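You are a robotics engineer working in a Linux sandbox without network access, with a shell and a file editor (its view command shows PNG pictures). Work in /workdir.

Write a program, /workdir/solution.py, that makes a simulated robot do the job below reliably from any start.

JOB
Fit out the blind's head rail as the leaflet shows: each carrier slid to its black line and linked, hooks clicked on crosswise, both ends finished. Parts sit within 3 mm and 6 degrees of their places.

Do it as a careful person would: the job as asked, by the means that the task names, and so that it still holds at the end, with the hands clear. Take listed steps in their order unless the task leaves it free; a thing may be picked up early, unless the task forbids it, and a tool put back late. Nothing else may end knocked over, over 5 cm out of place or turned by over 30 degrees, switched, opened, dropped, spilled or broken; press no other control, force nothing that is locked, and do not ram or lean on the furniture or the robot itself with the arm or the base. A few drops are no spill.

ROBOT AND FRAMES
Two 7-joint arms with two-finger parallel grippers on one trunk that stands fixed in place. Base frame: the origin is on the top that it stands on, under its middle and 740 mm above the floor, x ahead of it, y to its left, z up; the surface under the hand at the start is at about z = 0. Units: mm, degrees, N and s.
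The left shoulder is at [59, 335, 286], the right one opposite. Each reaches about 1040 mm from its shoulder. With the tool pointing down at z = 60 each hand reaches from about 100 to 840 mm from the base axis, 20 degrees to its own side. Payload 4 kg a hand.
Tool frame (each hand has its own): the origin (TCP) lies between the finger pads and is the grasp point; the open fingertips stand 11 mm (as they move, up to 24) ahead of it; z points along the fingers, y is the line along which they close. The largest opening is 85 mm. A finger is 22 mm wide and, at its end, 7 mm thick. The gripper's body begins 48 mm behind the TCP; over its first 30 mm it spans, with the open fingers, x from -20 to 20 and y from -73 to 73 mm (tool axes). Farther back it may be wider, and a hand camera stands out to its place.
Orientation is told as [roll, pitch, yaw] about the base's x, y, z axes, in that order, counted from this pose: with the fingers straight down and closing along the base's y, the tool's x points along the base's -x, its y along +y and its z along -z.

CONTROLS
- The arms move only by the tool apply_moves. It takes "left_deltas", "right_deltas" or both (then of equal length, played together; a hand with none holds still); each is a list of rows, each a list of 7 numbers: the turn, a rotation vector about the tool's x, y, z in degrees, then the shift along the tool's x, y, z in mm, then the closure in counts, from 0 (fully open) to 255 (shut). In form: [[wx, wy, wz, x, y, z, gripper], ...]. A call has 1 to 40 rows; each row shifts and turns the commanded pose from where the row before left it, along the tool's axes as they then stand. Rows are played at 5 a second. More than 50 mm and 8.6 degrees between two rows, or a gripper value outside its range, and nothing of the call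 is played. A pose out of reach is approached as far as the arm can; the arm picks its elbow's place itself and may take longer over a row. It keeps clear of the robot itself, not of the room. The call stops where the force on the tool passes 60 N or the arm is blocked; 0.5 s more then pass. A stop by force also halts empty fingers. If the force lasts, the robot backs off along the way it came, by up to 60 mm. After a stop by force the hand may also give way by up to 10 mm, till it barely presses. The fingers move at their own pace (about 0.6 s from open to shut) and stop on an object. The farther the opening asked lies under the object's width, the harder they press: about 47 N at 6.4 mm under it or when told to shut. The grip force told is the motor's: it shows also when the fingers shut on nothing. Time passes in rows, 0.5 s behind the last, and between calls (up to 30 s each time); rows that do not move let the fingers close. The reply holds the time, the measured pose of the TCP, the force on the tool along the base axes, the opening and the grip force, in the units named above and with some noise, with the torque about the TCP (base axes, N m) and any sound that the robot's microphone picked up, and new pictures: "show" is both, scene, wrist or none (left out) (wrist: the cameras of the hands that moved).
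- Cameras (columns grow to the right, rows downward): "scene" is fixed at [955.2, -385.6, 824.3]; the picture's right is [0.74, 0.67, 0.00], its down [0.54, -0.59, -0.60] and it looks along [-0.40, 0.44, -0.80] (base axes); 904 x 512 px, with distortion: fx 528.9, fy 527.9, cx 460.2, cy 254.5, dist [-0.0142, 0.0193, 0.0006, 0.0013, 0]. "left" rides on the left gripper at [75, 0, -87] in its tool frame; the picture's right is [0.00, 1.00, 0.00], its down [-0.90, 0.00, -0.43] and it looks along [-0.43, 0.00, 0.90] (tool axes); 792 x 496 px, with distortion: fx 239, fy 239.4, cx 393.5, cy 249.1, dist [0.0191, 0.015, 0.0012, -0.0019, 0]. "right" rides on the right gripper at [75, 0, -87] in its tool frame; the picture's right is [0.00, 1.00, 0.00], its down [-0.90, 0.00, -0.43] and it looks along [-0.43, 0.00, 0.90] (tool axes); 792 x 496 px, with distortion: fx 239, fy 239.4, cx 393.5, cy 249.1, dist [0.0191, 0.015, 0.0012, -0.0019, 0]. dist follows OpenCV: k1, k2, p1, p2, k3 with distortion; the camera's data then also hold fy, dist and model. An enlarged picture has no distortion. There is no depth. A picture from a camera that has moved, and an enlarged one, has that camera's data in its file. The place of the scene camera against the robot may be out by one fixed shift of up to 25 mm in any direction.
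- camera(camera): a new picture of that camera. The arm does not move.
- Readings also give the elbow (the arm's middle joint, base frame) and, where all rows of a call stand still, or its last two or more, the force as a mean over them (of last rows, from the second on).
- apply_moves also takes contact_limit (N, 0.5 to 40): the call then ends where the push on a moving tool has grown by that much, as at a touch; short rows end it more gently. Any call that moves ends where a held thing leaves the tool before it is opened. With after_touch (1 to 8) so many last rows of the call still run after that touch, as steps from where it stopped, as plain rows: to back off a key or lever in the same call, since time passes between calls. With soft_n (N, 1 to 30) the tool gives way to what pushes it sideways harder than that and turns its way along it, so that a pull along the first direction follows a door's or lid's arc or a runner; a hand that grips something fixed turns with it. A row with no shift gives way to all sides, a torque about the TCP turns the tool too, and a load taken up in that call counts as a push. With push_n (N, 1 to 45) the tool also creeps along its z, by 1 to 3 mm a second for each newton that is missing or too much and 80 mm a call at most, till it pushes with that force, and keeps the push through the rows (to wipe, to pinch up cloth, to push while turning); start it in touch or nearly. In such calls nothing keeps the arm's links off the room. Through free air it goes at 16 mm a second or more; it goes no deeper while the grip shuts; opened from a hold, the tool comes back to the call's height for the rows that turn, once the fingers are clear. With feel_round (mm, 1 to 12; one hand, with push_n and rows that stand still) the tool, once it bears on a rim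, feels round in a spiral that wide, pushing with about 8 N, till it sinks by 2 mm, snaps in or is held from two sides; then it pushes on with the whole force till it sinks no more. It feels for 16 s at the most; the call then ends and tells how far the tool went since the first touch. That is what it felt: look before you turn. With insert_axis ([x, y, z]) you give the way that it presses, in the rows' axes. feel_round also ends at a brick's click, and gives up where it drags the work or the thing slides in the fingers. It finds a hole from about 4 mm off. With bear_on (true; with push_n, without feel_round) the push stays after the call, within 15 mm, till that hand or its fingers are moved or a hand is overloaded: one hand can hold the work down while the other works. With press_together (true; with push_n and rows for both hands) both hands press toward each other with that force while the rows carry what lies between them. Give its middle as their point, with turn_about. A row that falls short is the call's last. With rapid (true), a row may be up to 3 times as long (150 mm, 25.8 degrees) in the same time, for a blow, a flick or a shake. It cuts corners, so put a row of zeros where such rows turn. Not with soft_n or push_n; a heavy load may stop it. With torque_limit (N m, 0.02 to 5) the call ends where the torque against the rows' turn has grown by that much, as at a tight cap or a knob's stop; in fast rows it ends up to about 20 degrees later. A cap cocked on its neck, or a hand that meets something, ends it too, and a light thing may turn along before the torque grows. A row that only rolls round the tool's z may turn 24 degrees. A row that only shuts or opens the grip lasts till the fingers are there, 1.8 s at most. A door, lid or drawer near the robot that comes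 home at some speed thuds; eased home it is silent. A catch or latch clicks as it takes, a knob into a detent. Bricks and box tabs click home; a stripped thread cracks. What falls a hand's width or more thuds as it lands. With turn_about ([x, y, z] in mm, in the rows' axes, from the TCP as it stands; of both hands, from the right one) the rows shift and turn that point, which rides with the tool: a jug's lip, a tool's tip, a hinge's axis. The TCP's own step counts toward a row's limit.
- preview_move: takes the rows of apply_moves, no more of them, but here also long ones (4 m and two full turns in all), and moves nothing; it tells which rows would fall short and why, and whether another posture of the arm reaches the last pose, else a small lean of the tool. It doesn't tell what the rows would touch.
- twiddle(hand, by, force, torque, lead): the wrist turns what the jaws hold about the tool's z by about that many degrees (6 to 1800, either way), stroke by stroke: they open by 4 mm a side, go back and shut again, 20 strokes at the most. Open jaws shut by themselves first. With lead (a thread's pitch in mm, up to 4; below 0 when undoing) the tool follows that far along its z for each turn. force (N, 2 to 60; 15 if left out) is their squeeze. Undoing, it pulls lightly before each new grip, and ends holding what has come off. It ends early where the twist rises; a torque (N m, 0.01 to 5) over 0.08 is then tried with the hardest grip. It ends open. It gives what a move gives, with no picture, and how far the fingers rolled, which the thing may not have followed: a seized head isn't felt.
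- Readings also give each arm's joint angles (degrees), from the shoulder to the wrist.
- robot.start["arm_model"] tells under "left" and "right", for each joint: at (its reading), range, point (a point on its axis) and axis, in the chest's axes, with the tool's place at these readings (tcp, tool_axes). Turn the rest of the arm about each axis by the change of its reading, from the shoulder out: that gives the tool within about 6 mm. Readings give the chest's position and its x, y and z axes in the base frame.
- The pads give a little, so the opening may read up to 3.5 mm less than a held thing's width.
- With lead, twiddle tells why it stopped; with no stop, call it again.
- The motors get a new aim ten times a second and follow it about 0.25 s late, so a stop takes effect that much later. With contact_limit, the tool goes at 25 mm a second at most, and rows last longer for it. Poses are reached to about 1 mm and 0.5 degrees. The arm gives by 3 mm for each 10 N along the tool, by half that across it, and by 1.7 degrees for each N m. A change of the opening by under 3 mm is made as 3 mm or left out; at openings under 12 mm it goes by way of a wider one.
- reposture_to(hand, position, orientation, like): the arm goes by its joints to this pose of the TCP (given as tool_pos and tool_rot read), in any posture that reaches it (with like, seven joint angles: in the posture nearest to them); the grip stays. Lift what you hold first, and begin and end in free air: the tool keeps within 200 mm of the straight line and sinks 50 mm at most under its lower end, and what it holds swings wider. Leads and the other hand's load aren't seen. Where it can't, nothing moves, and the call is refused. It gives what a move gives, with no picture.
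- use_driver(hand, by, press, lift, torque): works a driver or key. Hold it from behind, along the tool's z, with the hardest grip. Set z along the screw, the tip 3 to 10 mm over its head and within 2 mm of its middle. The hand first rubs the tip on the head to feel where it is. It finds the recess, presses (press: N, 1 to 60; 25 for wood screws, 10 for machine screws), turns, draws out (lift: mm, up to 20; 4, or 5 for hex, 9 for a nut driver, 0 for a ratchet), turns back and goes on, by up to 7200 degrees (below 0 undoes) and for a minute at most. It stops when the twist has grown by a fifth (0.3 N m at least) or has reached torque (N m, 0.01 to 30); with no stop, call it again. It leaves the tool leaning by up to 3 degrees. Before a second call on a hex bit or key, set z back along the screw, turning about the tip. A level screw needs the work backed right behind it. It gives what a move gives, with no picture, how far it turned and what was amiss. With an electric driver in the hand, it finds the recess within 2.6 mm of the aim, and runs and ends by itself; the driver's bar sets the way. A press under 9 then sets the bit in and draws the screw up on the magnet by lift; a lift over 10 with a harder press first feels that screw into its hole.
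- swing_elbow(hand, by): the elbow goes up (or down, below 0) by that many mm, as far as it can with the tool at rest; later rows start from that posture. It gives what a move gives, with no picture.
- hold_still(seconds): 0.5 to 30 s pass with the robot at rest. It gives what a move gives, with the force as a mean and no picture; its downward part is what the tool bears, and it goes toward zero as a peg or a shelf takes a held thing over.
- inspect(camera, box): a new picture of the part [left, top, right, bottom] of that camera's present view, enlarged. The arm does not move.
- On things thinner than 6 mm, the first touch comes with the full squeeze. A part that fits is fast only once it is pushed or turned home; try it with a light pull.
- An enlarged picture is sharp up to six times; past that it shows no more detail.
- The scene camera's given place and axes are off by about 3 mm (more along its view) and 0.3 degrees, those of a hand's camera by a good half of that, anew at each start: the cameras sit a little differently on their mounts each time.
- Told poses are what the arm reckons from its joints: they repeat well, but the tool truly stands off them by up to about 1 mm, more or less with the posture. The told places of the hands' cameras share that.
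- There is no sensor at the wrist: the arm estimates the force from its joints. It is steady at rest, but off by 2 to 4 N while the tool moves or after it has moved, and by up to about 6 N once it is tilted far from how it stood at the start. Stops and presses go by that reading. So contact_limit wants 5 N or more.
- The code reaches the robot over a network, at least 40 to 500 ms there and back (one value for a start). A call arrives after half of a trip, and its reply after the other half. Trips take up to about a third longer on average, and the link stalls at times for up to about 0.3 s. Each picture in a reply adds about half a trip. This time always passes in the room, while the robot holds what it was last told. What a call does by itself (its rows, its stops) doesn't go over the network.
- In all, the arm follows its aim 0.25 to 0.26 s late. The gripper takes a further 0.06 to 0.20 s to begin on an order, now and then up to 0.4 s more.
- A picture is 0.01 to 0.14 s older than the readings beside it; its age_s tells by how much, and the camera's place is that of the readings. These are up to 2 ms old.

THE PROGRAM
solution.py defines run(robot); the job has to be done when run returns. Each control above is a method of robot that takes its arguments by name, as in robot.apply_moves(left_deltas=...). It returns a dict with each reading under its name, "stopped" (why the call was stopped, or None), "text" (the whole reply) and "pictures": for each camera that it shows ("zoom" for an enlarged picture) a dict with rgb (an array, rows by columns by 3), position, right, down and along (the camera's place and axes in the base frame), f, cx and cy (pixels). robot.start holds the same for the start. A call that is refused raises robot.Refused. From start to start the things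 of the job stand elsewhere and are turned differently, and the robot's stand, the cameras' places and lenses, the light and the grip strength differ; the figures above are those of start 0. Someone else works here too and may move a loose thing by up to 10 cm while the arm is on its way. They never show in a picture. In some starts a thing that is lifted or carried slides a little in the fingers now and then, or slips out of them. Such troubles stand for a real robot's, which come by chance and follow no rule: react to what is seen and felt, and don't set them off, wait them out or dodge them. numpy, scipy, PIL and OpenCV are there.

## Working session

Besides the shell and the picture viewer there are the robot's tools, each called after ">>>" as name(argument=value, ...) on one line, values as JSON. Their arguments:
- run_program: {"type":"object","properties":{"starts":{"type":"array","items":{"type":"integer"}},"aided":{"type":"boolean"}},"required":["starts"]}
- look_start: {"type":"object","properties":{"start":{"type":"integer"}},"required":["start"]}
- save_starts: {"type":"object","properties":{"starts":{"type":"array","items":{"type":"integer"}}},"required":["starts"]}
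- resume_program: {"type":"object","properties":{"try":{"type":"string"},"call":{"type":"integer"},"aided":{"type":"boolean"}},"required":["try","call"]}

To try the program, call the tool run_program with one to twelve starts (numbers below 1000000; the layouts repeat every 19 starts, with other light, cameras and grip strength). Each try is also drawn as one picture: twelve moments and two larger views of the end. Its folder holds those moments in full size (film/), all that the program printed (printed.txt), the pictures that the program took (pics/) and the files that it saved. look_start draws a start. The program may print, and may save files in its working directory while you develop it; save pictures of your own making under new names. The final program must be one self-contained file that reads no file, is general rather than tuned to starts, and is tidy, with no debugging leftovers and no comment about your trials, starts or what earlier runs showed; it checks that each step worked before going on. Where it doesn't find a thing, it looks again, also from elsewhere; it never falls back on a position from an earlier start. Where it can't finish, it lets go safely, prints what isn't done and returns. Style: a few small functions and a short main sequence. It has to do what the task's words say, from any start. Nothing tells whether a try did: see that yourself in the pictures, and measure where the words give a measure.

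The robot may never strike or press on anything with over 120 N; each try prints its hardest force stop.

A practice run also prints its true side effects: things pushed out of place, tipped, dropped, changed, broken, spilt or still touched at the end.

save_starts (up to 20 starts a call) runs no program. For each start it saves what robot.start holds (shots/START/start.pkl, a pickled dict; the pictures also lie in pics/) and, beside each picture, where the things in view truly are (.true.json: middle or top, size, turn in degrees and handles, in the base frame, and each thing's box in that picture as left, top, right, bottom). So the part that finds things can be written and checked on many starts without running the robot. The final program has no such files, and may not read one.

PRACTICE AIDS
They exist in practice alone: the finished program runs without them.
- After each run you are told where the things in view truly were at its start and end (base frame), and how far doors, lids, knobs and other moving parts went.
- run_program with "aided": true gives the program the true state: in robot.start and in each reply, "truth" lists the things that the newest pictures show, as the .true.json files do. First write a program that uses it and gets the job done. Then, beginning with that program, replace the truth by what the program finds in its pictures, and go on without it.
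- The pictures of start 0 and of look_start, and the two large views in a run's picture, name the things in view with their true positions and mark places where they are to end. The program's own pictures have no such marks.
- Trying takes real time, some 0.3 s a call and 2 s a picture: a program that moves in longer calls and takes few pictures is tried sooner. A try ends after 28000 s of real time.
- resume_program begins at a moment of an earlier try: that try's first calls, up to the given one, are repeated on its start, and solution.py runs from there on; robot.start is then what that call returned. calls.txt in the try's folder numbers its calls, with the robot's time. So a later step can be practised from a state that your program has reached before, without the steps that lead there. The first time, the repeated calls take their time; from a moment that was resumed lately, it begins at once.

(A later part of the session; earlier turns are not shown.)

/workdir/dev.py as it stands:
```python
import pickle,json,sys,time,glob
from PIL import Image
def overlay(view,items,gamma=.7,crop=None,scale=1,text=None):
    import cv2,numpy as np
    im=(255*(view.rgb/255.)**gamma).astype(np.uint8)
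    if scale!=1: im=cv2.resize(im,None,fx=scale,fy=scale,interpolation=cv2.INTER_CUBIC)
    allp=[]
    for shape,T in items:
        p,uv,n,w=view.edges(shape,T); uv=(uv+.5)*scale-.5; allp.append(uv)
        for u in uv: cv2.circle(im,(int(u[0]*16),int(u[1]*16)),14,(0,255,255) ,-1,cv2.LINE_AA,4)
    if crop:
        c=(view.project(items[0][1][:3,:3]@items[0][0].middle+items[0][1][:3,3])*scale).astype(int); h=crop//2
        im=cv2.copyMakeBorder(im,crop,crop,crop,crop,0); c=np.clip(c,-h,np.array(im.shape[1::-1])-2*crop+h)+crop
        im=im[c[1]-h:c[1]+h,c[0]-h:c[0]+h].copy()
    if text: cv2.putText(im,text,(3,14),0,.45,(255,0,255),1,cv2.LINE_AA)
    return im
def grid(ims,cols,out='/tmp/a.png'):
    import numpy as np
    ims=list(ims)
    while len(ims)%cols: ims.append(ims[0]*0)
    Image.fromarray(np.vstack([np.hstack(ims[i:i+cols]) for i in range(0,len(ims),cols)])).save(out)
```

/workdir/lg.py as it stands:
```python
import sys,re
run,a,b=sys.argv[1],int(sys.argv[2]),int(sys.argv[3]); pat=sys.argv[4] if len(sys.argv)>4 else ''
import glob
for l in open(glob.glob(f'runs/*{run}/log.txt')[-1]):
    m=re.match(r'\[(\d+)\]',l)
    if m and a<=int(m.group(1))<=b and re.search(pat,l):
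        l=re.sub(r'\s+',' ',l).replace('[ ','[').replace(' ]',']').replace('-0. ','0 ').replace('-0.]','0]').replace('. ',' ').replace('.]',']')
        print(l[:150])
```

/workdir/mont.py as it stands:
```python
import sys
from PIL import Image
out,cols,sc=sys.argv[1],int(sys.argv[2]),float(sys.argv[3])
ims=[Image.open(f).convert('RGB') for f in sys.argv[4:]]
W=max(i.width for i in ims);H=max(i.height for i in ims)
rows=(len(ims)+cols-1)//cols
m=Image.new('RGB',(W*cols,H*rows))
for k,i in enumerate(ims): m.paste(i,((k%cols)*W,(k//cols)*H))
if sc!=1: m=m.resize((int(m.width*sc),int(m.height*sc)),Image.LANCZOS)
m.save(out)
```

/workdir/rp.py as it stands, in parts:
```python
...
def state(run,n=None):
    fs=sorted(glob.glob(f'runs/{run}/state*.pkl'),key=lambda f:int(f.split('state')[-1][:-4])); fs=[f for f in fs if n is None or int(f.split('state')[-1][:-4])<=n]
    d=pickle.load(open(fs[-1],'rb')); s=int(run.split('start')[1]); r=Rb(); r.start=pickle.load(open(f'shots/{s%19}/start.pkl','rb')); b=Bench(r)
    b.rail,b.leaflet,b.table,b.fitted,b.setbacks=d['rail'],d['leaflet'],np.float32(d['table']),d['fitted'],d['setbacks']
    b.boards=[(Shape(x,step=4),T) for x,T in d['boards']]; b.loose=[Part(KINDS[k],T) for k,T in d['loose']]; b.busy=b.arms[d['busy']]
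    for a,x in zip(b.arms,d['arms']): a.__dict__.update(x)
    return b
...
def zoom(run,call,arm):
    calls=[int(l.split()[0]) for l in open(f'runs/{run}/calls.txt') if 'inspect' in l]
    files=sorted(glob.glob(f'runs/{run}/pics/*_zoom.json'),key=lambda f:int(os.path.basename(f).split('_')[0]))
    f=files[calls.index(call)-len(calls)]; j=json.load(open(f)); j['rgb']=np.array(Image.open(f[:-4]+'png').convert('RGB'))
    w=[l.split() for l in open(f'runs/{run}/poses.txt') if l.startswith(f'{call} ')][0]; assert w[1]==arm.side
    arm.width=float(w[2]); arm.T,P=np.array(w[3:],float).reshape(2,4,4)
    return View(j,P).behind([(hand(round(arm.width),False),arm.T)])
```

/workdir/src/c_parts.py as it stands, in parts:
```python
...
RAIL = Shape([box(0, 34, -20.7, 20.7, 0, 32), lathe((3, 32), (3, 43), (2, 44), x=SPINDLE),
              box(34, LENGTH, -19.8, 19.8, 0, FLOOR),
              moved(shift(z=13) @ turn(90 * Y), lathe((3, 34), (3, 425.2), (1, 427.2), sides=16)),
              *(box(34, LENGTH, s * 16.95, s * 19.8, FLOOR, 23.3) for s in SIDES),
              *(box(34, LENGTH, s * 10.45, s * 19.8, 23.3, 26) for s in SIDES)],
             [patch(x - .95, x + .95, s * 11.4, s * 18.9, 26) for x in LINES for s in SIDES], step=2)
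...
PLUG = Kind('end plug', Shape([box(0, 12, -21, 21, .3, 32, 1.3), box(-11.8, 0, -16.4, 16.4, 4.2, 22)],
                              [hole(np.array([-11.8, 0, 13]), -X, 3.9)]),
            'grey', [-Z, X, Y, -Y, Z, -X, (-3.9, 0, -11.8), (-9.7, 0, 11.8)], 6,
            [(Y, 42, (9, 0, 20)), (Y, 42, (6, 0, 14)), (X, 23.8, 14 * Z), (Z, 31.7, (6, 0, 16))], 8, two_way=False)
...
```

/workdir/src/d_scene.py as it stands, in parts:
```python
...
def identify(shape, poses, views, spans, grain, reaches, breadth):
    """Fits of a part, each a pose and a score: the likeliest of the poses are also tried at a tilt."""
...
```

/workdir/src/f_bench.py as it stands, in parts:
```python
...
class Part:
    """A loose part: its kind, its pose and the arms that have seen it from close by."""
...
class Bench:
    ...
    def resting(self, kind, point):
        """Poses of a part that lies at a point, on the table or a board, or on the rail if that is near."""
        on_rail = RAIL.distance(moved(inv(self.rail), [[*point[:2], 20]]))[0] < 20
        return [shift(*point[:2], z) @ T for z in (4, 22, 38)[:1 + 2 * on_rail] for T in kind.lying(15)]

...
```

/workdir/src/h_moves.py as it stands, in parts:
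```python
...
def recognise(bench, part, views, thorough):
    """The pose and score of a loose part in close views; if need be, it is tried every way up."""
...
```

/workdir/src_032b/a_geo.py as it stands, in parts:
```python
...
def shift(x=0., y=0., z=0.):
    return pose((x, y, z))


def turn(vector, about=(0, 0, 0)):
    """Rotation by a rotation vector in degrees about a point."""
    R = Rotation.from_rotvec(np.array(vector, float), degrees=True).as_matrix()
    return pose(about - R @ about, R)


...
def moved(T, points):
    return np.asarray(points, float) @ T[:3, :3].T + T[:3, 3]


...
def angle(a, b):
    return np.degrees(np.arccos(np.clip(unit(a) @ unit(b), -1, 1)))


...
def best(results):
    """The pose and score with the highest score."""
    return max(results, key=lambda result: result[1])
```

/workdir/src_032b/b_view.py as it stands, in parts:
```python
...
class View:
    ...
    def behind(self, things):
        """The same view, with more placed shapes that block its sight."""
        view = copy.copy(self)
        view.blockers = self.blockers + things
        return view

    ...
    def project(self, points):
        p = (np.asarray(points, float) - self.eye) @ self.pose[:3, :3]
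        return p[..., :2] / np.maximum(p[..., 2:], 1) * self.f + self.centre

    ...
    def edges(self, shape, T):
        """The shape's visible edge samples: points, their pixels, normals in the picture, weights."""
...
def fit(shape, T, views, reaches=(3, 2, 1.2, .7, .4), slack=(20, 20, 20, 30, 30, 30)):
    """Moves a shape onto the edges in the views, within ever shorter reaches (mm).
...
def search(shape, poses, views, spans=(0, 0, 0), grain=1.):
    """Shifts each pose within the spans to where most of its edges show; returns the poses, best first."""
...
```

View /tmp/m.png

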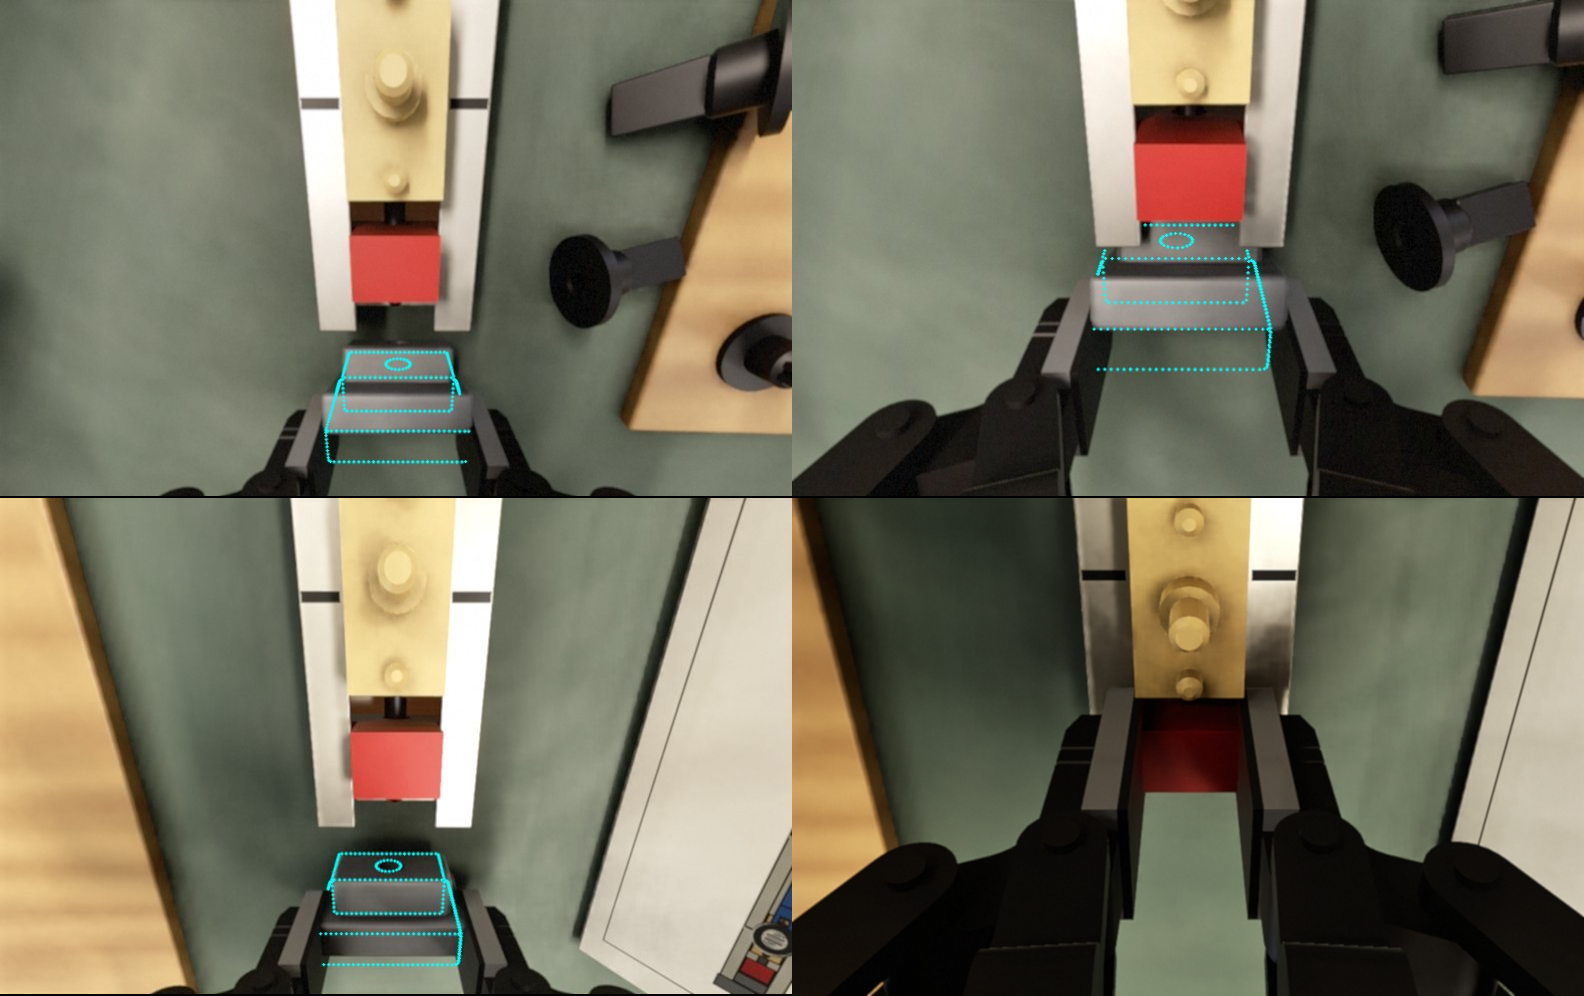

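```bash
cd /workdir; cat rp.py; ls runs/035_start178/ | grep -E '_(28[7-9]|29[0-9]|30[0-9])_'; python3 lg.py 035_start178 287 307 'plan|seen|fingers 0' | cut -c1-130
```

```text
from off import *
def state(run,n=None):
    fs=sorted(glob.glob(f'runs/{run}/state*.pkl'),key=lambda f:int(f.split('state')[-1][:-4])); fs=[f for f in fs if n is None or int(f.split('state')[-1][:-4])<=n]
    d=pickle.load(open(fs[-1],'rb')); s=int(run.split('start')[1]); r=Rb(); r.start=pickle.load(open(f'shots/{s%19}/start.pkl','rb')); b=Bench(r)
    b.rail,b.leaflet,b.table,b.fitted,b.setbacks=d['rail'],d['leaflet'],np.float32(d['table']),d['fitted'],d['setbacks']
    b.boards=[(Shape(x,step=4),T) for x,T in d['boards']]; b.loose=[Part(KINDS[k],T) for k,T in d['loose']]; b.busy=b.arms[d['busy']]
    for a,x in zip(b.arms,d['arms']): a.__dict__.update(x)
    return b
def surveyed(run,n): return [mkview(x) for x in pickle.load(open(f'runs/{run}/survey{n}.pkl','rb'))['survey']]
def zoom(run,call,arm):
    calls=[int(l.split()[0]) for l in open(f'runs/{run}/calls.txt') if 'inspect' in l]
    files=sorted(glob.glob(f'runs/{run}/pics/*_zoom.json'),key=lambda f:int(os.path.basename(f).split('_')[0]))
    f=files[calls.index(call)-len(calls)]; j=json.load(open(f)); j['rgb']=np.array(Image.open(f[:-4]+'png').convert('RGB'))
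    w=[l.split() for l in open(f'runs/{run}/poses.txt') if l.startswith(f'{call} ')][0]; assert w[1]==arm.side
    arm.width=float(w[2]); arm.T,P=np.array(w[3:],float).reshape(2,4,4)
    return View(j,P).behind([(hand(round(arm.width),False),arm.T)])
v110_293_look.jpg
v111_307_look.jpg
[287] plan end plug [766.4 99.4 21.3] left cost 8.5 w 23.8 tilt 16 -> [690.1 160 7.7] 30 crowd 0.0 1.7s 
[293] seen end plug 0.68 [764.9 97.3 20.7] was [766.4 99.4 21.3] tilt 15 low 0.0 
[293] plan end plug [764.9 97.3 20.7] left cost 8.5 w 23.8 tilt 16 -> [690.1 160 7.7] 30 crowd 0.0 0.6s 
[298] fingers 0 24.1 [0.4 -0.2 0.2] 
[303] plan end plug [690 160 23.9] left cost 5.2 w 42 tilt 0 -> FINAL 0 crowd 0.0 0.6s 
[307] seen end plug 0.67 [689.7 160.7 24.2] was [690 160 23.9] tilt 4 low 8.4 
[307] plan end plug [689.7 160.7 24.2] left cost 5.3 w 42 tilt 4 -> FINAL 0 crowd 0.0 0.5s 
```

```bash
cd /workdir; cat > t11.py <<'E'
from rp import *
def grab(run,call,side,out,gam=.6):
    b=state(run,call); v=zoom(run,call,b.arms[side=='right'])
    Image.fromarray((255*(v.rgb/255.)**gam).astype(np.uint8)).save(out); print(v.rgb.shape)
if __name__=='__main__':
    grab('035_start178',315,'left','/tmp/a.png'); grab('035_start178',320,'left','/tmp/b.png'); grab('035_start188',303,'right','/tmp/c.png'); grab('035_start188',305,'right','/tmp/d.png')
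E
python3 t11.py; python3 mont.py /tmp/m.png 2 1 /tmp/a.png /tmp/b.png /tmp/c.png /tmp/d.png; python3 mont.py /tmp/n.png 1 1 runs/035_start178/v110_293_look.jpg runs/035_start178/v111_307_look.jpg runs/035_start188/v111_290_look.jpg
```

```text
(498, 792, 3)
(498, 792, 3)
(498, 792, 3)
(498, 792, 3)
```

View /tmp/m.png

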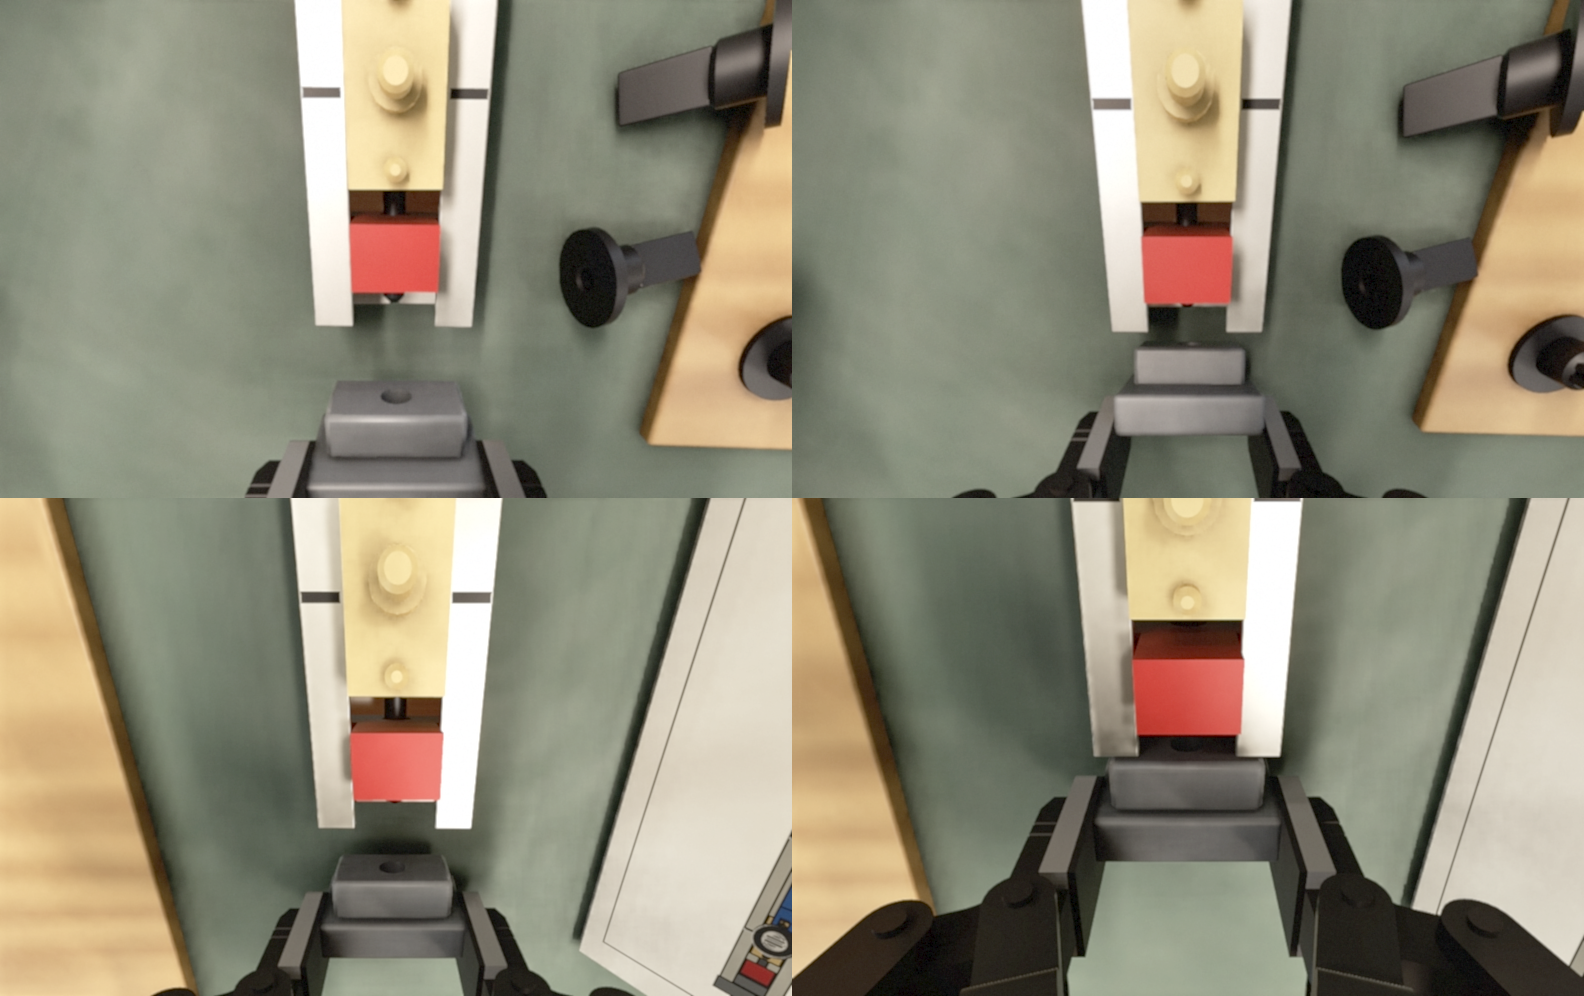

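View /tmp/n.png

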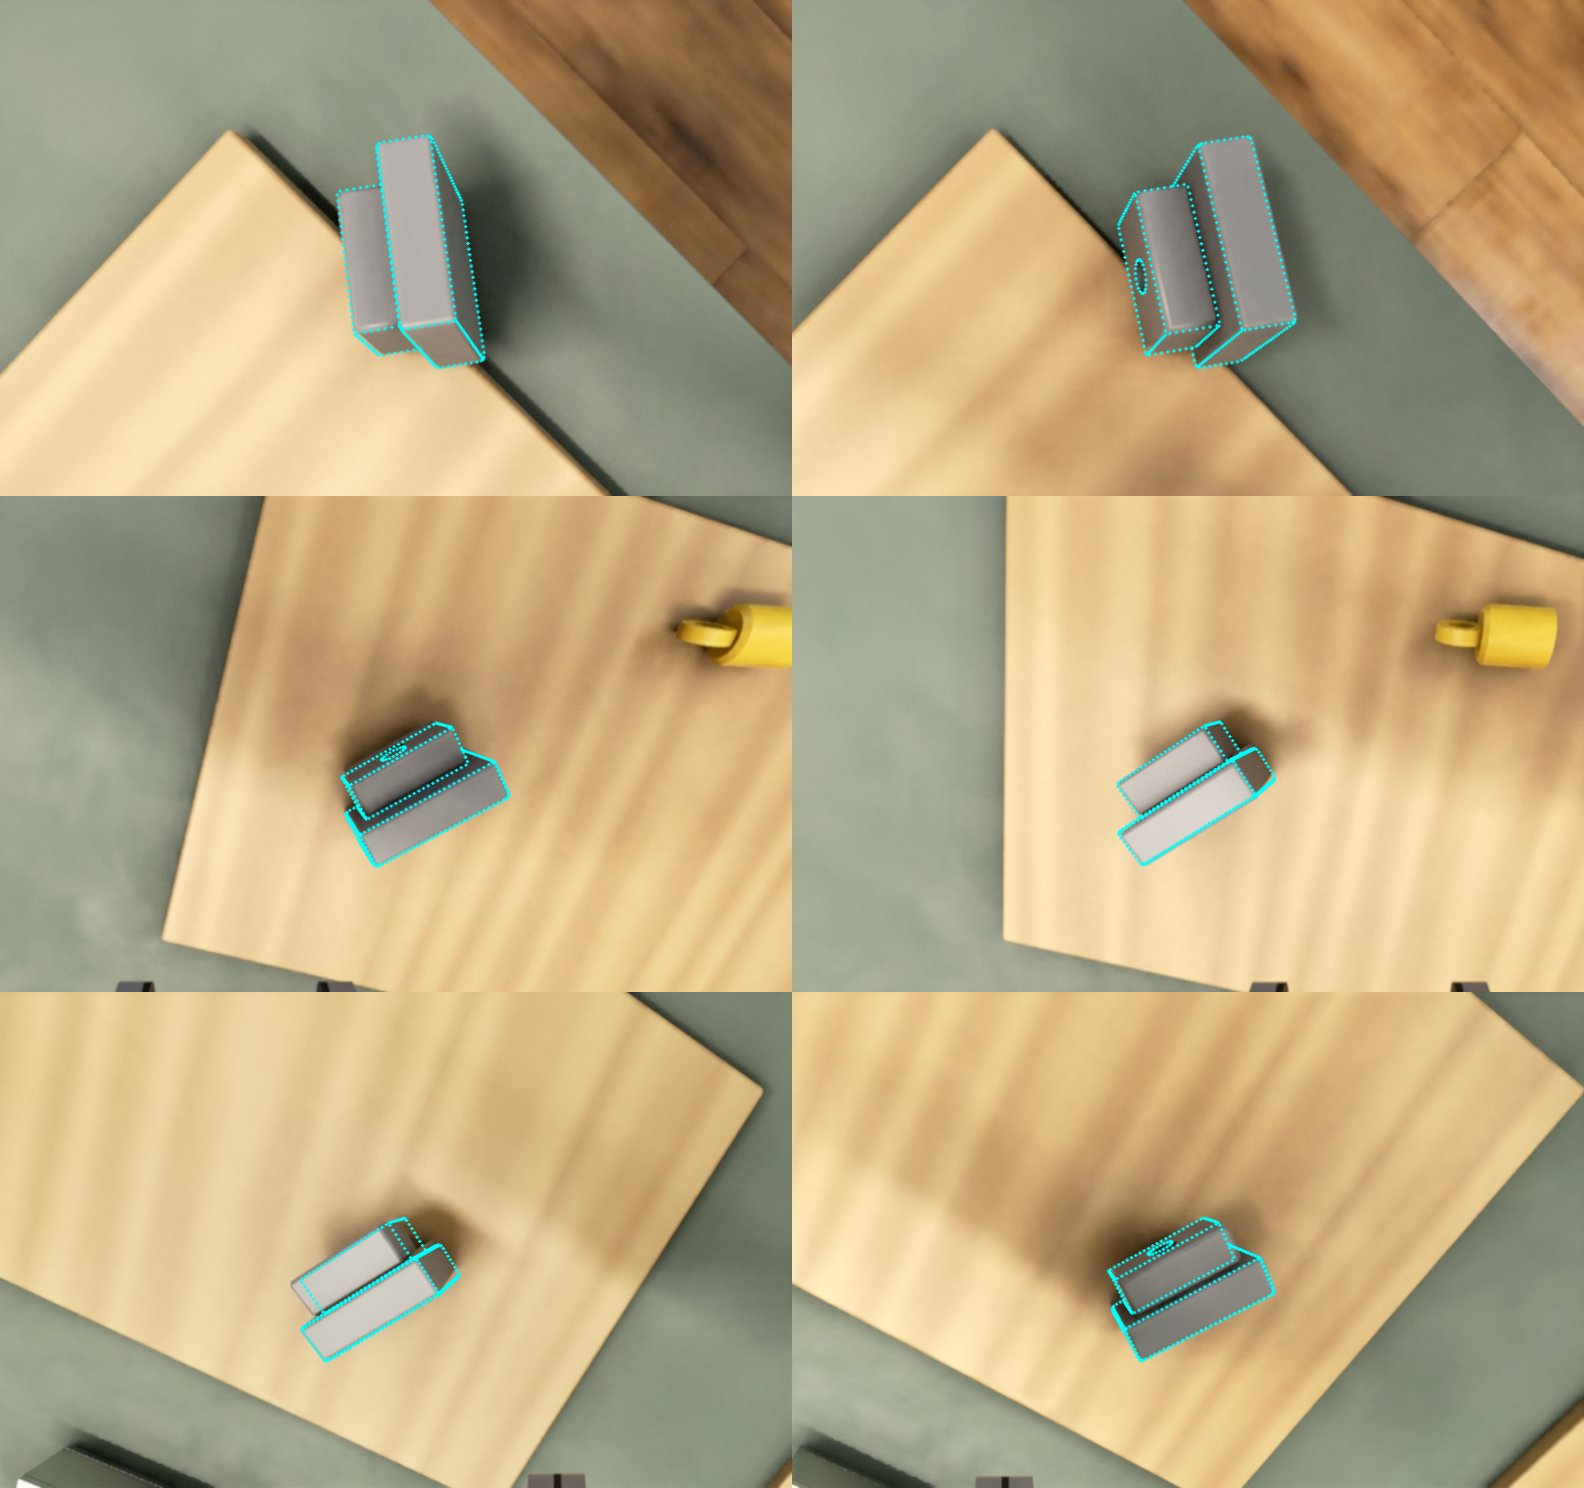

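```bash
cd /workdir; ls runs/035_start188/*275_look*; for r in 187 189 172; do grep -A60 'PUT_IN 6' runs/035_start$r/log.txt | grep -E 'seen end plug|fit plug' | head -5 | cut -c1-110; done; ls runs/035_start187/*plug.jpg | head -2;  ls runs/035_start189/*plug.jpg | head -2; python3 mont.py /tmp/n.png 1 1 runs/035_start188/*275_look.jpg;  python3 mont.py /tmp/m.png 2 1 $(ls runs/035_start187/*plug.jpg | head -2) $(ls runs/035_start189/*plug.jpg | head -2)
```

```text
runs/035_start188/v110_275_look.jpg
[308]     seen end plug 0.66 [655.7 180.1  22.5] was [656.2 179.8  24.1] tilt 0 low 6.6
[321]     fit plug 0.59 [-0.9 -0.1 -0.   0.  -0.  -0. ] in rail [456.8  -0.4   1.1]
[323]     fit plug 0.73 [ 0.1 -1.   0.   0.  -0.  -0. ] in rail [431.6  -0.7   0.5]
[330]     fit plug 0.58 [ 0.4  0.  -0.  -0.  -0.   0. ] in rail [432.   0.  -0.]
[335]     fit plug 0.63 [ 0.7 -0.   0.   0.  -0.  -0. ] in rail [429.9  -0.    0. ]
[355]     seen end plug 0.75 [571.4 232.1  22.6] was [570.7 231.9  22.9] tilt 0 low 6.8
[369]     seen end plug 0.73 [509.6 179.9  23.9] was [510.  180.   23.9] tilt 0 low 8.1
[382]     fit plug 0.56 [-0.3 -0.  -0.  -0.  -0.   0. ] in rail [457.6   0.2   0.7]
[384]     fit plug 0.51 [-0.2  1.9  0.   0.  -0.  -0. ] in rail [430.8   1.8   0.7]
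[390]     fit plug 0.56 [ 0.4 -0.  -0.   0.   0.  -0. ] in rail [431.2  -0.   -0. ]
[287]     seen end plug 0.65 [611.6 112.5  24.3] was [610.9 111.7  25.7] tilt 0 low 8.5
[301]     seen end plug 0.63 [569.2  41.   15.9] was [570.   40.   15.9] tilt 0 low 0.0
[314]     fit plug 0.58 [-0.8 -0.3  0.  -0.   0.  -0. ] in rail [457.  -0.  -0.]
[316]     fit plug 0.64 [-0.1  1.9 -0.   0.  -0.  -0. ] in rail [430.9   1.8   0.7]
[322]     fit plug 0.55 [ 0.4 -0.  -0.  -0.   0.   0. ] in rail [431.2  -0.   -0. ]
runs/035_start187/v114_321_plug.jpg
runs/035_start187/v116_323_plug.jpg
runs/035_start189/v118_382_plug.jpg
runs/035_start189/v120_384_plug.jpg
```

View /tmp/n.png

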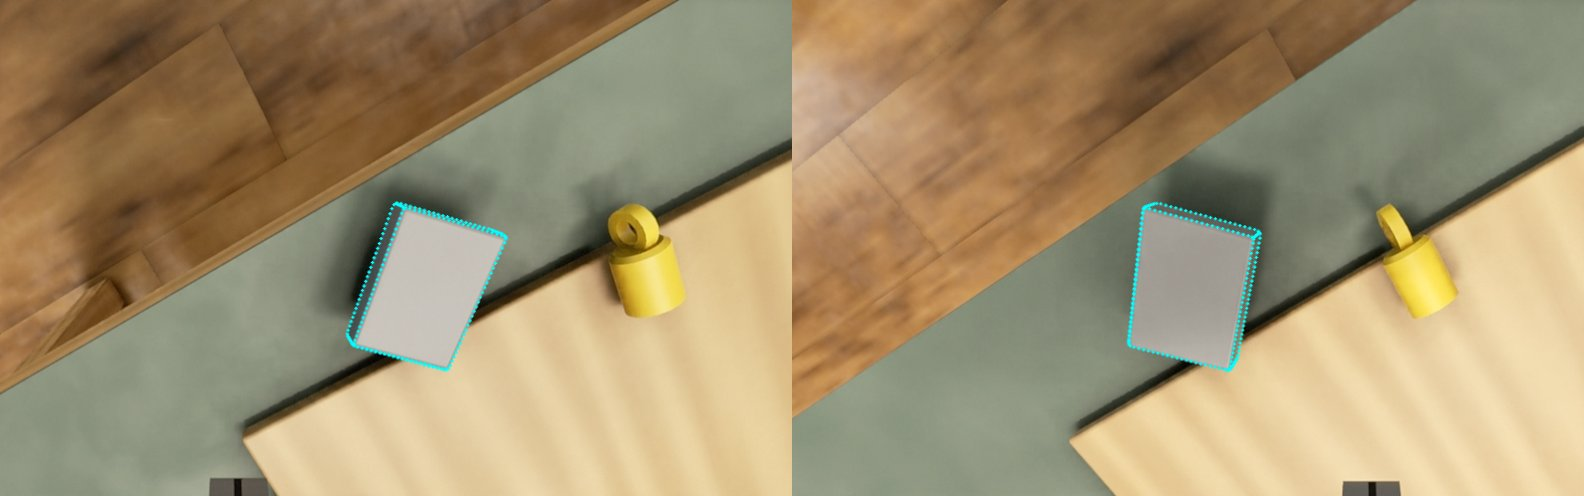

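View /tmp/m.png

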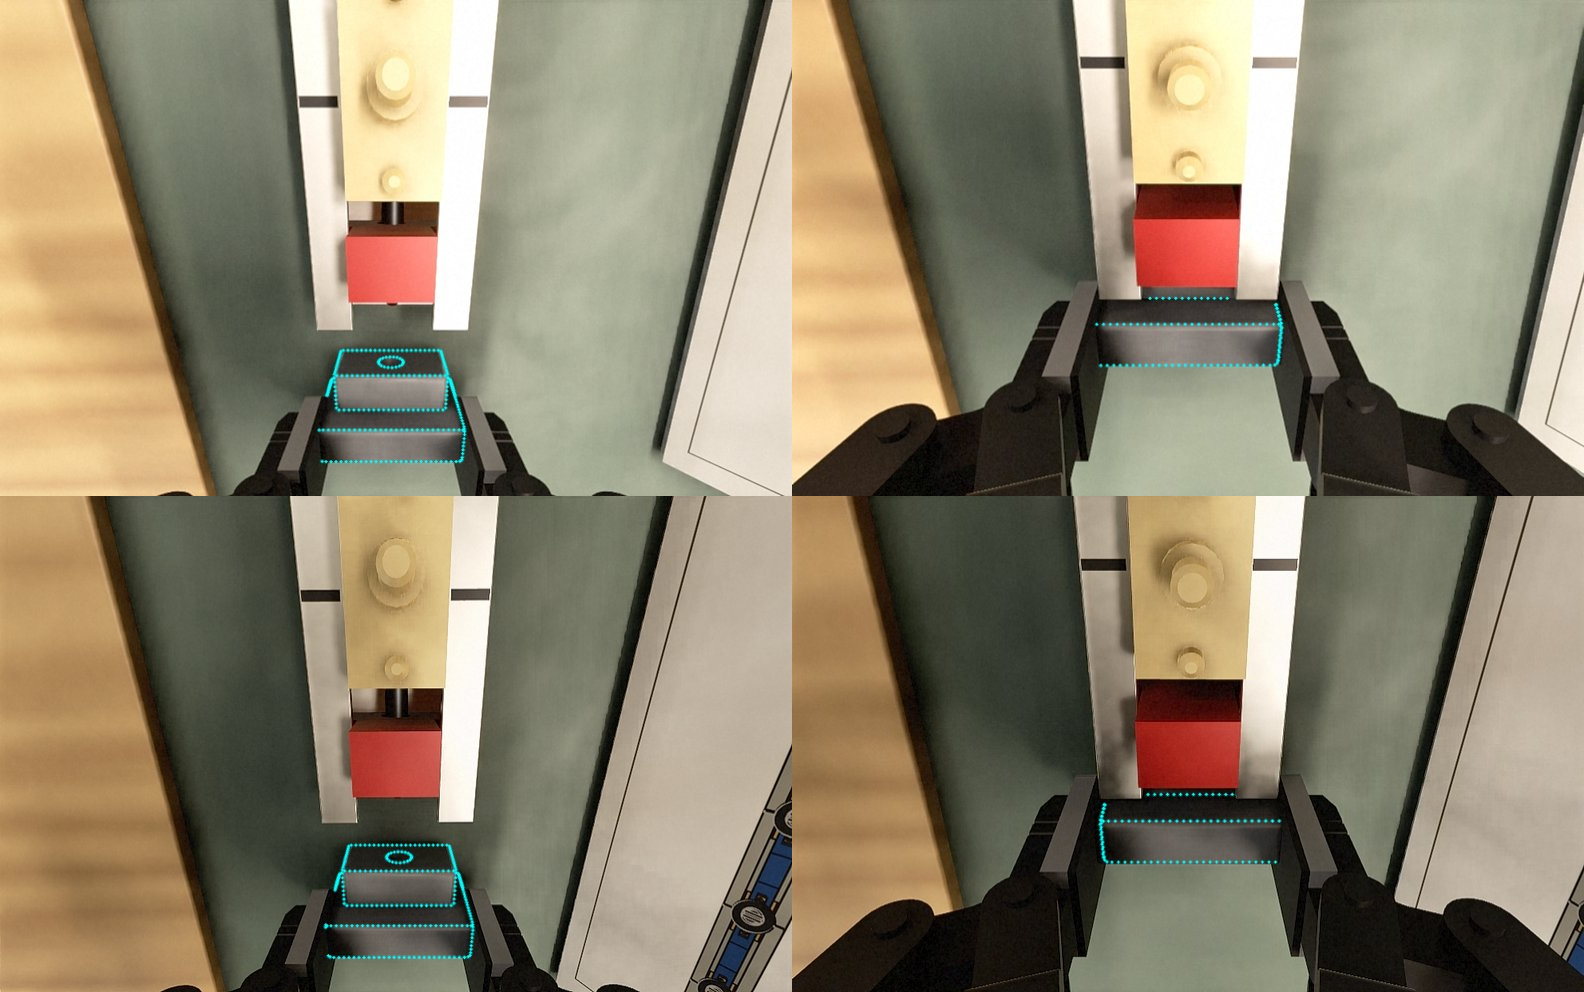

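```bash
cd /workdir; cat off.py; cat > t12.py <<'E'
"""first-look scores at the mouth, and whether the part then went in"""
import glob,re,collections
D=collections.defaultdict(list)
for f in sorted(glob.glob('runs/03[0-5]*/log.txt')+glob.glob('runs/02[6-9]*/log.txt')):
    st=None
    for l in open(f):
        if 'STAND_UP' in l:
            if st and len(st)>1: D[st[0][0],'FAIL'].append((st[0][1],f[5:8]+f[14:-8],st[0][2]))
            st=[]
        m=re.match(r'\[(\d+)\]\s+fit (carrier|stop|plug) ([\d.]+)',l)
        if m and st is not None: st.append((m.group(2),float(m.group(3)),int(m.group(1))))
        if ('HAND_OVER' in l or 'TROUBLE' in l) and st is not None:
            if st: D[st[0][0],'ok' if 'HAND' in l else 'FAIL'].append((st[0][1],f[5:8]+f[14:-8],st[0][2]))
            st=None
for k,v in sorted(D.items()): v.sort(); print(k,len(v),v[:10],'median',v[len(v)//2][0])
E
python3 t12.py
```

```text
import os; os.environ['OPENBLAS_NUM_THREADS']='1'
import glob,sys
exec(''.join(open(f).read() for f in sorted(glob.glob('src/*.py'))))
from dev import *
DBG=os.environ.get("DBG")
np.set_printoptions(precision=2,suppress=True,linewidth=170)
def mkview(d):
    v=View.__new__(View); v.rgb=cv2.imdecode(d['jpg'],1); v.f=d['f']; v.centre=d['centre']; v.pose=d['pose']; v.blockers=[]; v.tensors={}; v.maps={}; v.d=d; v.focus=None
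    return v
def load(s): return pickle.load(open(glob.glob(f'runs/*_start{s}/data.pkl')[-1],'rb'))
def truths(s): return json.load(open(glob.glob(f'shots/{s%19}/pics/*scene*.true.json')[0]))['things']
KINDS={k.name:k for k in (CARRIER,STOP,PLUG,LINK,HOOK,EYE)}
class Rb: pass
def bench_of(s,fresh=False):
    d=load(s); r=Rb(); r.start=d['start']; b=Bench(r); f=f'/tmp/bench{s}.pkl'
    if fresh or not os.path.exists(f):
        b.take_stock([mkview(x) for x in d['survey']])
        pickle.dump((b.rail,b.leaflet,b.table,[(x.solids,T) for x,T in b.boards],[(p.kind.name,p.T) for p in b.loose]),open(f,'wb'))
    b.rail,b.leaflet,b.table,bs,ls=pickle.load(open(f,'rb')); b.boards=[(Shape(x,step=4),T) for x,T in bs]; b.loose=[Part(KINDS[n],T) for n,T in ls]
    return b
def draw(b,extra=(),sc=.55):
    im=np.zeros((int(900*sc),int(1400*sc),3),np.uint8)
    px=lambda p: np.int32((np.asarray(p)[...,1::-1]+[700,0])*sc)
    t=cv2.resize(np.uint8(b.table>0),None,fx=CELL*sc,fy=CELL*sc); t=t[:im.shape[0]-int(50*sc),int(20*sc):int(20*sc)+im.shape[1]]; im[int(50*sc):int(50*sc)+t.shape[0]][t>0]=(40,80,40)
    def put(shape,T,c):
        for so in shape.solids: cv2.fillConvexPoly(im,cv2.convexHull(px(moved(T,so))),c)
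    for x,T in b.boards: put(x,T,(130,90,40))
    put(LEAFLET,b.leaflet,(150,150,150))
    for sh,T in b.assembly(): put(sh,T,(255,255,255))
    C=dict(beige=(240,220,150),red=(255,0,0),grey=(180,180,200),blue=(60,100,255),black=(0,0,0),yellow=(255,255,0))
    for p in b.loose: put(p.kind.shape,p.T,C[p.kind.colour])
    for at,room in extra: cv2.circle(im,tuple(map(int,px(at))),int(room*sc/3),(0,255,255))
    return im
('carrier', 'FAIL') 66 [(0.56, '027138', 185), (0.59, '027138', 131), (0.61, '027138', 43), (0.61, '027138', 237), (0.62, '027138', 89), (0.62, '029157', 219), (0.62, '029161', 45), (0.62, '029161', 105), (0.63, '029155', 63), (0.63, '029157', 271)] median 0.66
('carrier', 'ok') 80 [(0.56, '035188', 225), (0.57, '035188', 175), (0.58, '035188', 43), (0.59, '032171', 134), (0.6, '032171', 211), (0.6, '035176', 45), (0.6, '035178', 48), (0.6, '035178', 94), (0.61, '032165', 167), (0.61, '032171', 90)] median 0.66
('plug', 'FAIL') 13 [(0.14, '035178', 320), (0.15, '035178', 338), (0.15, '035178', 346), (0.18, '035178', 330), (0.56, '027140', 288), (0.56, '029159', 321), (0.61, '029157', 411), (0.62, '029155', 386), (0.64, '027134', 315), (0.64, '029158', 375)] median 0.61
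('plug', 'ok') 16 [(0.37, '035188', 303), (0.52, '032163', 434), (0.52, '032171', 315), (0.54, '035159', 324), (0.56, '035176', 343), (0.56, '035178', 407), (0.56, '035181', 315), (0.56, '035189', 382), (0.58, '035172', 314), (0.59, '035187', 321)] median 0.58
('stop', 'FAIL') 13 [(0.5, '029161', 364), (0.56, '027140', 244), (0.57, '029160', 294), (0.6, '027150', 260), (0.6, '029159', 276), (0.62, '029155', 326), (0.62, '029158', 272), (0.63, '027134', 272), (0.63, '027149', 258), (0.63, '029157', 335)] median 0.62
('stop', 'ok') 16 [(0.52, '032171', 273), (0.54, '035178', 276), (0.57, '032167', 285), (0.61, '035159', 280), (0.62, '032163', 390), (0.62, '035188', 259), (0.63, '032166', 272), (0.64, '032164', 279), (0.64, '032170', 301), (0.65, '032173', 277)] median 0.64
```

```bash
cd /workdir; cat > t13.py <<'E'
"""replay close looks of the plug; print the result and the scores of flipped poses"""
from rp import *
import re,time
part_no=int(sys.argv[1]); runs=sorted(glob.glob('runs/03[25]*'))[part_no::2]
for run in runs:
    run=run[5:]; P=[(int(l.split()[0]),l.split()[1]) for l in open(f'runs/{run}/poses.txt')]
    for l in open(f'runs/{run}/log.txt'):
        m=re.match(r'\[(\d+)\]\s+seen end plug ([\d.]+) \[(.*?)\] was \[(.*?)\] tilt (\d+)',l)
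        if not m: continue
        call=int(m.group(1)); b=state(run,call); two=[p for p in P if p[0]<=call][-2:]
        try: views=[zoom(run,c,b.arms[s=='right']).behind([(RAIL,b.rail)]) for c,s in two]
        except Exception as e: print(run,call,'no pics'); continue
        part=Part(PLUG,shift(*np.array(m.group(4).split(),float)-PLUG.shape.middle))
        T,sc=recognise(b,part,views,True); out=[]
        for ax in (X,Y,Z):
            U,s=fit(PLUG.shape,T@turn(180*ax,PLUG.shape.middle),views); out.append((round(s,2),round(angle(U[:3,2],Z))))
        print(run,call,'log',m.group(2),m.group(5),'now',round(sc,2),round(angle(T[:3,2],Z)),'nose',round(angle(-T[:3,0],Z)),out,flush=True)
E
(python3 t13.py 0 > o0.txt 2>&1 & python3 t13.py 1 > o1.txt 2>&1; wait); cat o0.txt o1.txt | sed 's/np.float64//g'
```

```text
032_start163 406 log 0.68 0 now 0.74 0 nose 90 [((0.55), 180), ((0.49), 178), ((0.42), 1)]
032_start163 421 log 0.56 0 now 0.7 0 nose 90 [((0.51), 179), ((0.49), 179), ((0.42), 3)]
032_start165 320 log 0.66 15 now 0.73 17 nose 89 [((0.54), 162), ((0.44), 163), ((0.4), 23)]
032_start167 301 log 0.62 13 now 0.79 14 nose 90 [((0.66), 166), ((0.23), 166), ((0.31), 12)]
032_start167 316 log 0.64 0 now 0.63 9 nose 99 [((0.52), 170), ((0.45), 169), ((0.41), 14)]
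032_start171 288 log 0.64 16 now 0.69 15 nose 93 [((0.55), 165), ((0.35), 167), ((0.36), 13)]
032_start171 302 log 0.62 0 now 0.69 0 nose 90 [((0.41), 179), ((0.34), 179), ((0.29), 3)]
035_start159 297 log 0.76 14 now 0.76 14 nose 87 [((0.6), 166), ((0.44), 164), ((0.38), 22)]
035_start159 311 log 0.65 0 now 0.65 0 nose 90 [((0.48), 180), ((0.47), 178), ((0.44), 2)]
035_start176 316 log 0.7 0 now 0.7 0 nose 90 [((0.56), 180), ((0.36), 174), ((0.31), 1)]
035_start176 330 log 0.68 0 now 0.68 0 nose 90 [((0.54), 179), ((0.34), 177), ((0.3), 1)]
035_start181 288 log 0.68 0 now 0.68 0 nose 90 [((0.56), 180), ((0.23), 176), ((0.27), 3)]
035_start181 302 log 0.71 0 now 0.71 0 nose 90 [((0.53), 179), ((0.34), 178), ((0.3), 2)]
035_start188 275 log 0.85 90 now 0.85 90 nose 180 [((0.84), 89), ((0.25), 90), ((0.25), 90)]
035_start188 290 log 0.59 4 now 0.59 4 nose 94 [((0.58), 179), ((0.46), 175), ((0.47), 5)]
032_start164 296 log 0.64 90 now 0.66 90 nose 0 [((0.46), 91), ((0.39), 95), ((0.39), 85)]
032_start164 310 log 0.53 0 now 0.68 0 nose 90 [((0.56), 179), ((0.31), 177), ((0.3), 1)]
032_start166 290 log 0.65 25 now 0.7 25 nose 111 [((0.6), 155), ((0.25), 158), ((0.25), 23)]
032_start170 318 log 0.61 0 now 0.73 0 nose 90 [((0.61), 179), ((0.3), 173), ((0.29), 5)]
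032_start170 332 log 0.63 0 now 0.73 0 nose 90 [((0.51), 178), ((0.39), 177), ((0.41), 3)]
032_start173 292 log 0.47 0 now 0.55 0 nose 90 [((0.5), 179), ((0.42), 176), ((0.38), 5)]
035_start172 287 log 0.65 0 now 0.65 0 nose 90 [((0.55), 180), ((0.27), 173), ((0.3), 7)]
035_start172 301 log 0.63 0 now 0.63 0 nose 90 [((0.55), 178), ((0.31), 176), ((0.29), 1)]
035_start178 293 log 0.68 15 now 0.68 15 nose 87 [((0.52), 165), ((0.33), 166), ((0.31), 15)]
035_start178 307 log 0.67 4 now 0.67 4 nose 94 [((0.53), 175), ((0.42), 179), ((0.41), 1)]
035_start178 380 log 0.7 18 now 0.7 18 nose 108 [((0.62), 164), ((0.5), 162), ((0.49), 19)]
035_start178 394 log 0.67 0 now 0.67 0 nose 90 [((0.52), 179), ((0.42), 178), ((0.35), 0)]
035_start187 308 log 0.66 0 now 0.67 0 nose 90 [((0.5), 179), ((0.48), 178), ((0.41), 2)]
035_start189 355 log 0.75 0 now 0.75 0 nose 90 [((0.62), 180), ((0.32), 174), ((0.29), 5)]
035_start189 369 log 0.73 0 now 0.73 0 nose 90 [((0.51), 179), ((0.4), 177), ((0.41), 3)]
```

```bash
cd /workdir; cat > t14.py <<'E'
from rp import *
run='035_start188'; b=state(run,290); views=[zoom(run,c,b.arms[1]).behind([(RAIL,b.rail)]) for c in (288,290)]
part=Part(PLUG,shift(510,0,8)); T,sc=recognise(b,part,views,True); print(sc,moved(T,PLUG.shape.middle))
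F=T@turn(180*X,PLUG.shape.middle); ims=[]
res=[]
for z in (-6,-3,0,3,6):
    U,s=fit(PLUG.shape,shift(z=z)@F,views); print(z,round(s,2),round(angle(U[:3,2],Z)),moved(U,PLUG.shape.middle)); res.append((U,s))
r=identify(PLUG.shape,[F],views,(6,6,6),1.,(3,2,1.2,.7,.4),1); print([round(s,2) for _,s in r]); res+=r
ps=search(PLUG.shape,b.resting(PLUG,part.middle),views,(18,18,6),2.)[:12]
for P in ps:
    U,s=fit(PLUG.shape,P,views); print(round(angle(P[:3,2],Z)),moved(P,PLUG.shape.middle),round(s,2),round(angle(U[:3,2],Z)),moved(U,PLUG.shape.middle))
for W in (T,best(res)[0]):
  row=[]
  for v in views:
    c=v.project(moved(T,PLUG.shape.middle)).astype(int); k=3
    im=cv2.resize((255*(v.rgb/255.)**.7).astype(np.uint8),None,fx=k,fy=k,interpolation=cv2.INTER_CUBIC)
    for u in v.edges(PLUG.shape,W)[1]: cv2.circle(im,(int((u[0]+.33)*k),int((u[1]+.33)*k)),1,(0,255,255),-1)
    row.append(im[(c[1]-90)*k:(c[1]+90)*k,(c[0]-110)*k:(c[0]+110)*k])
  ims.append(np.hstack(row))
Image.fromarray(np.vstack(ims)).save('/tmp/m.png')
E
python3 t14.py
```

```text
0.5920194886182525 [508.66   1.12  23.42]
-6 0.58 179 [509.32   2.33  24.73]
-3 0.59 179 [509.01   2.14  23.88]
0 0.58 179 [509.     2.08  23.65]
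3 0.58 179 [509.     2.13  23.82]
6 0.58 179 [509.     2.12  23.79]
[np.float64(0.49), np.float64(0.38)]
180 [508.1    0.    21.85] 0.58 179 [509.01   2.14  23.88]
0 [508.1    0.    21.85] 0.59 4 [508.66   1.12  23.4 ]
180 [506.1    0.    19.85] 0.45 175 [507.02   1.72  23.89]
18 [508.1    0.    21.08] 0.52 8 [508.42   0.82  24.88]
18 [506.1   -4.    23.08] 0.35 23 [506.87  -2.78  22.85]
0 [506.1    0.    19.85] 0.44 5 [507.41   1.17  23.  ]
90 [516.1  -2.   11.9] 0.19 100 [513.85  -3.18   9.9 ]
90 [516.1  -2.   11.9] 0.19 80 [513.83  -3.14   9.97]
90 [502.1   4.   19. ] 0.48 87 [502.71   4.27  17.41]
90 [502.1   4.   19. ] 0.48 93 [502.89   4.18  17.69]
90 [512.1   0.   19. ] 0.43 86 [510.67  -0.41  18.11]
90 [512.1  -2.   19. ] 0.35 86 [511.73  -0.98  18.15]
```

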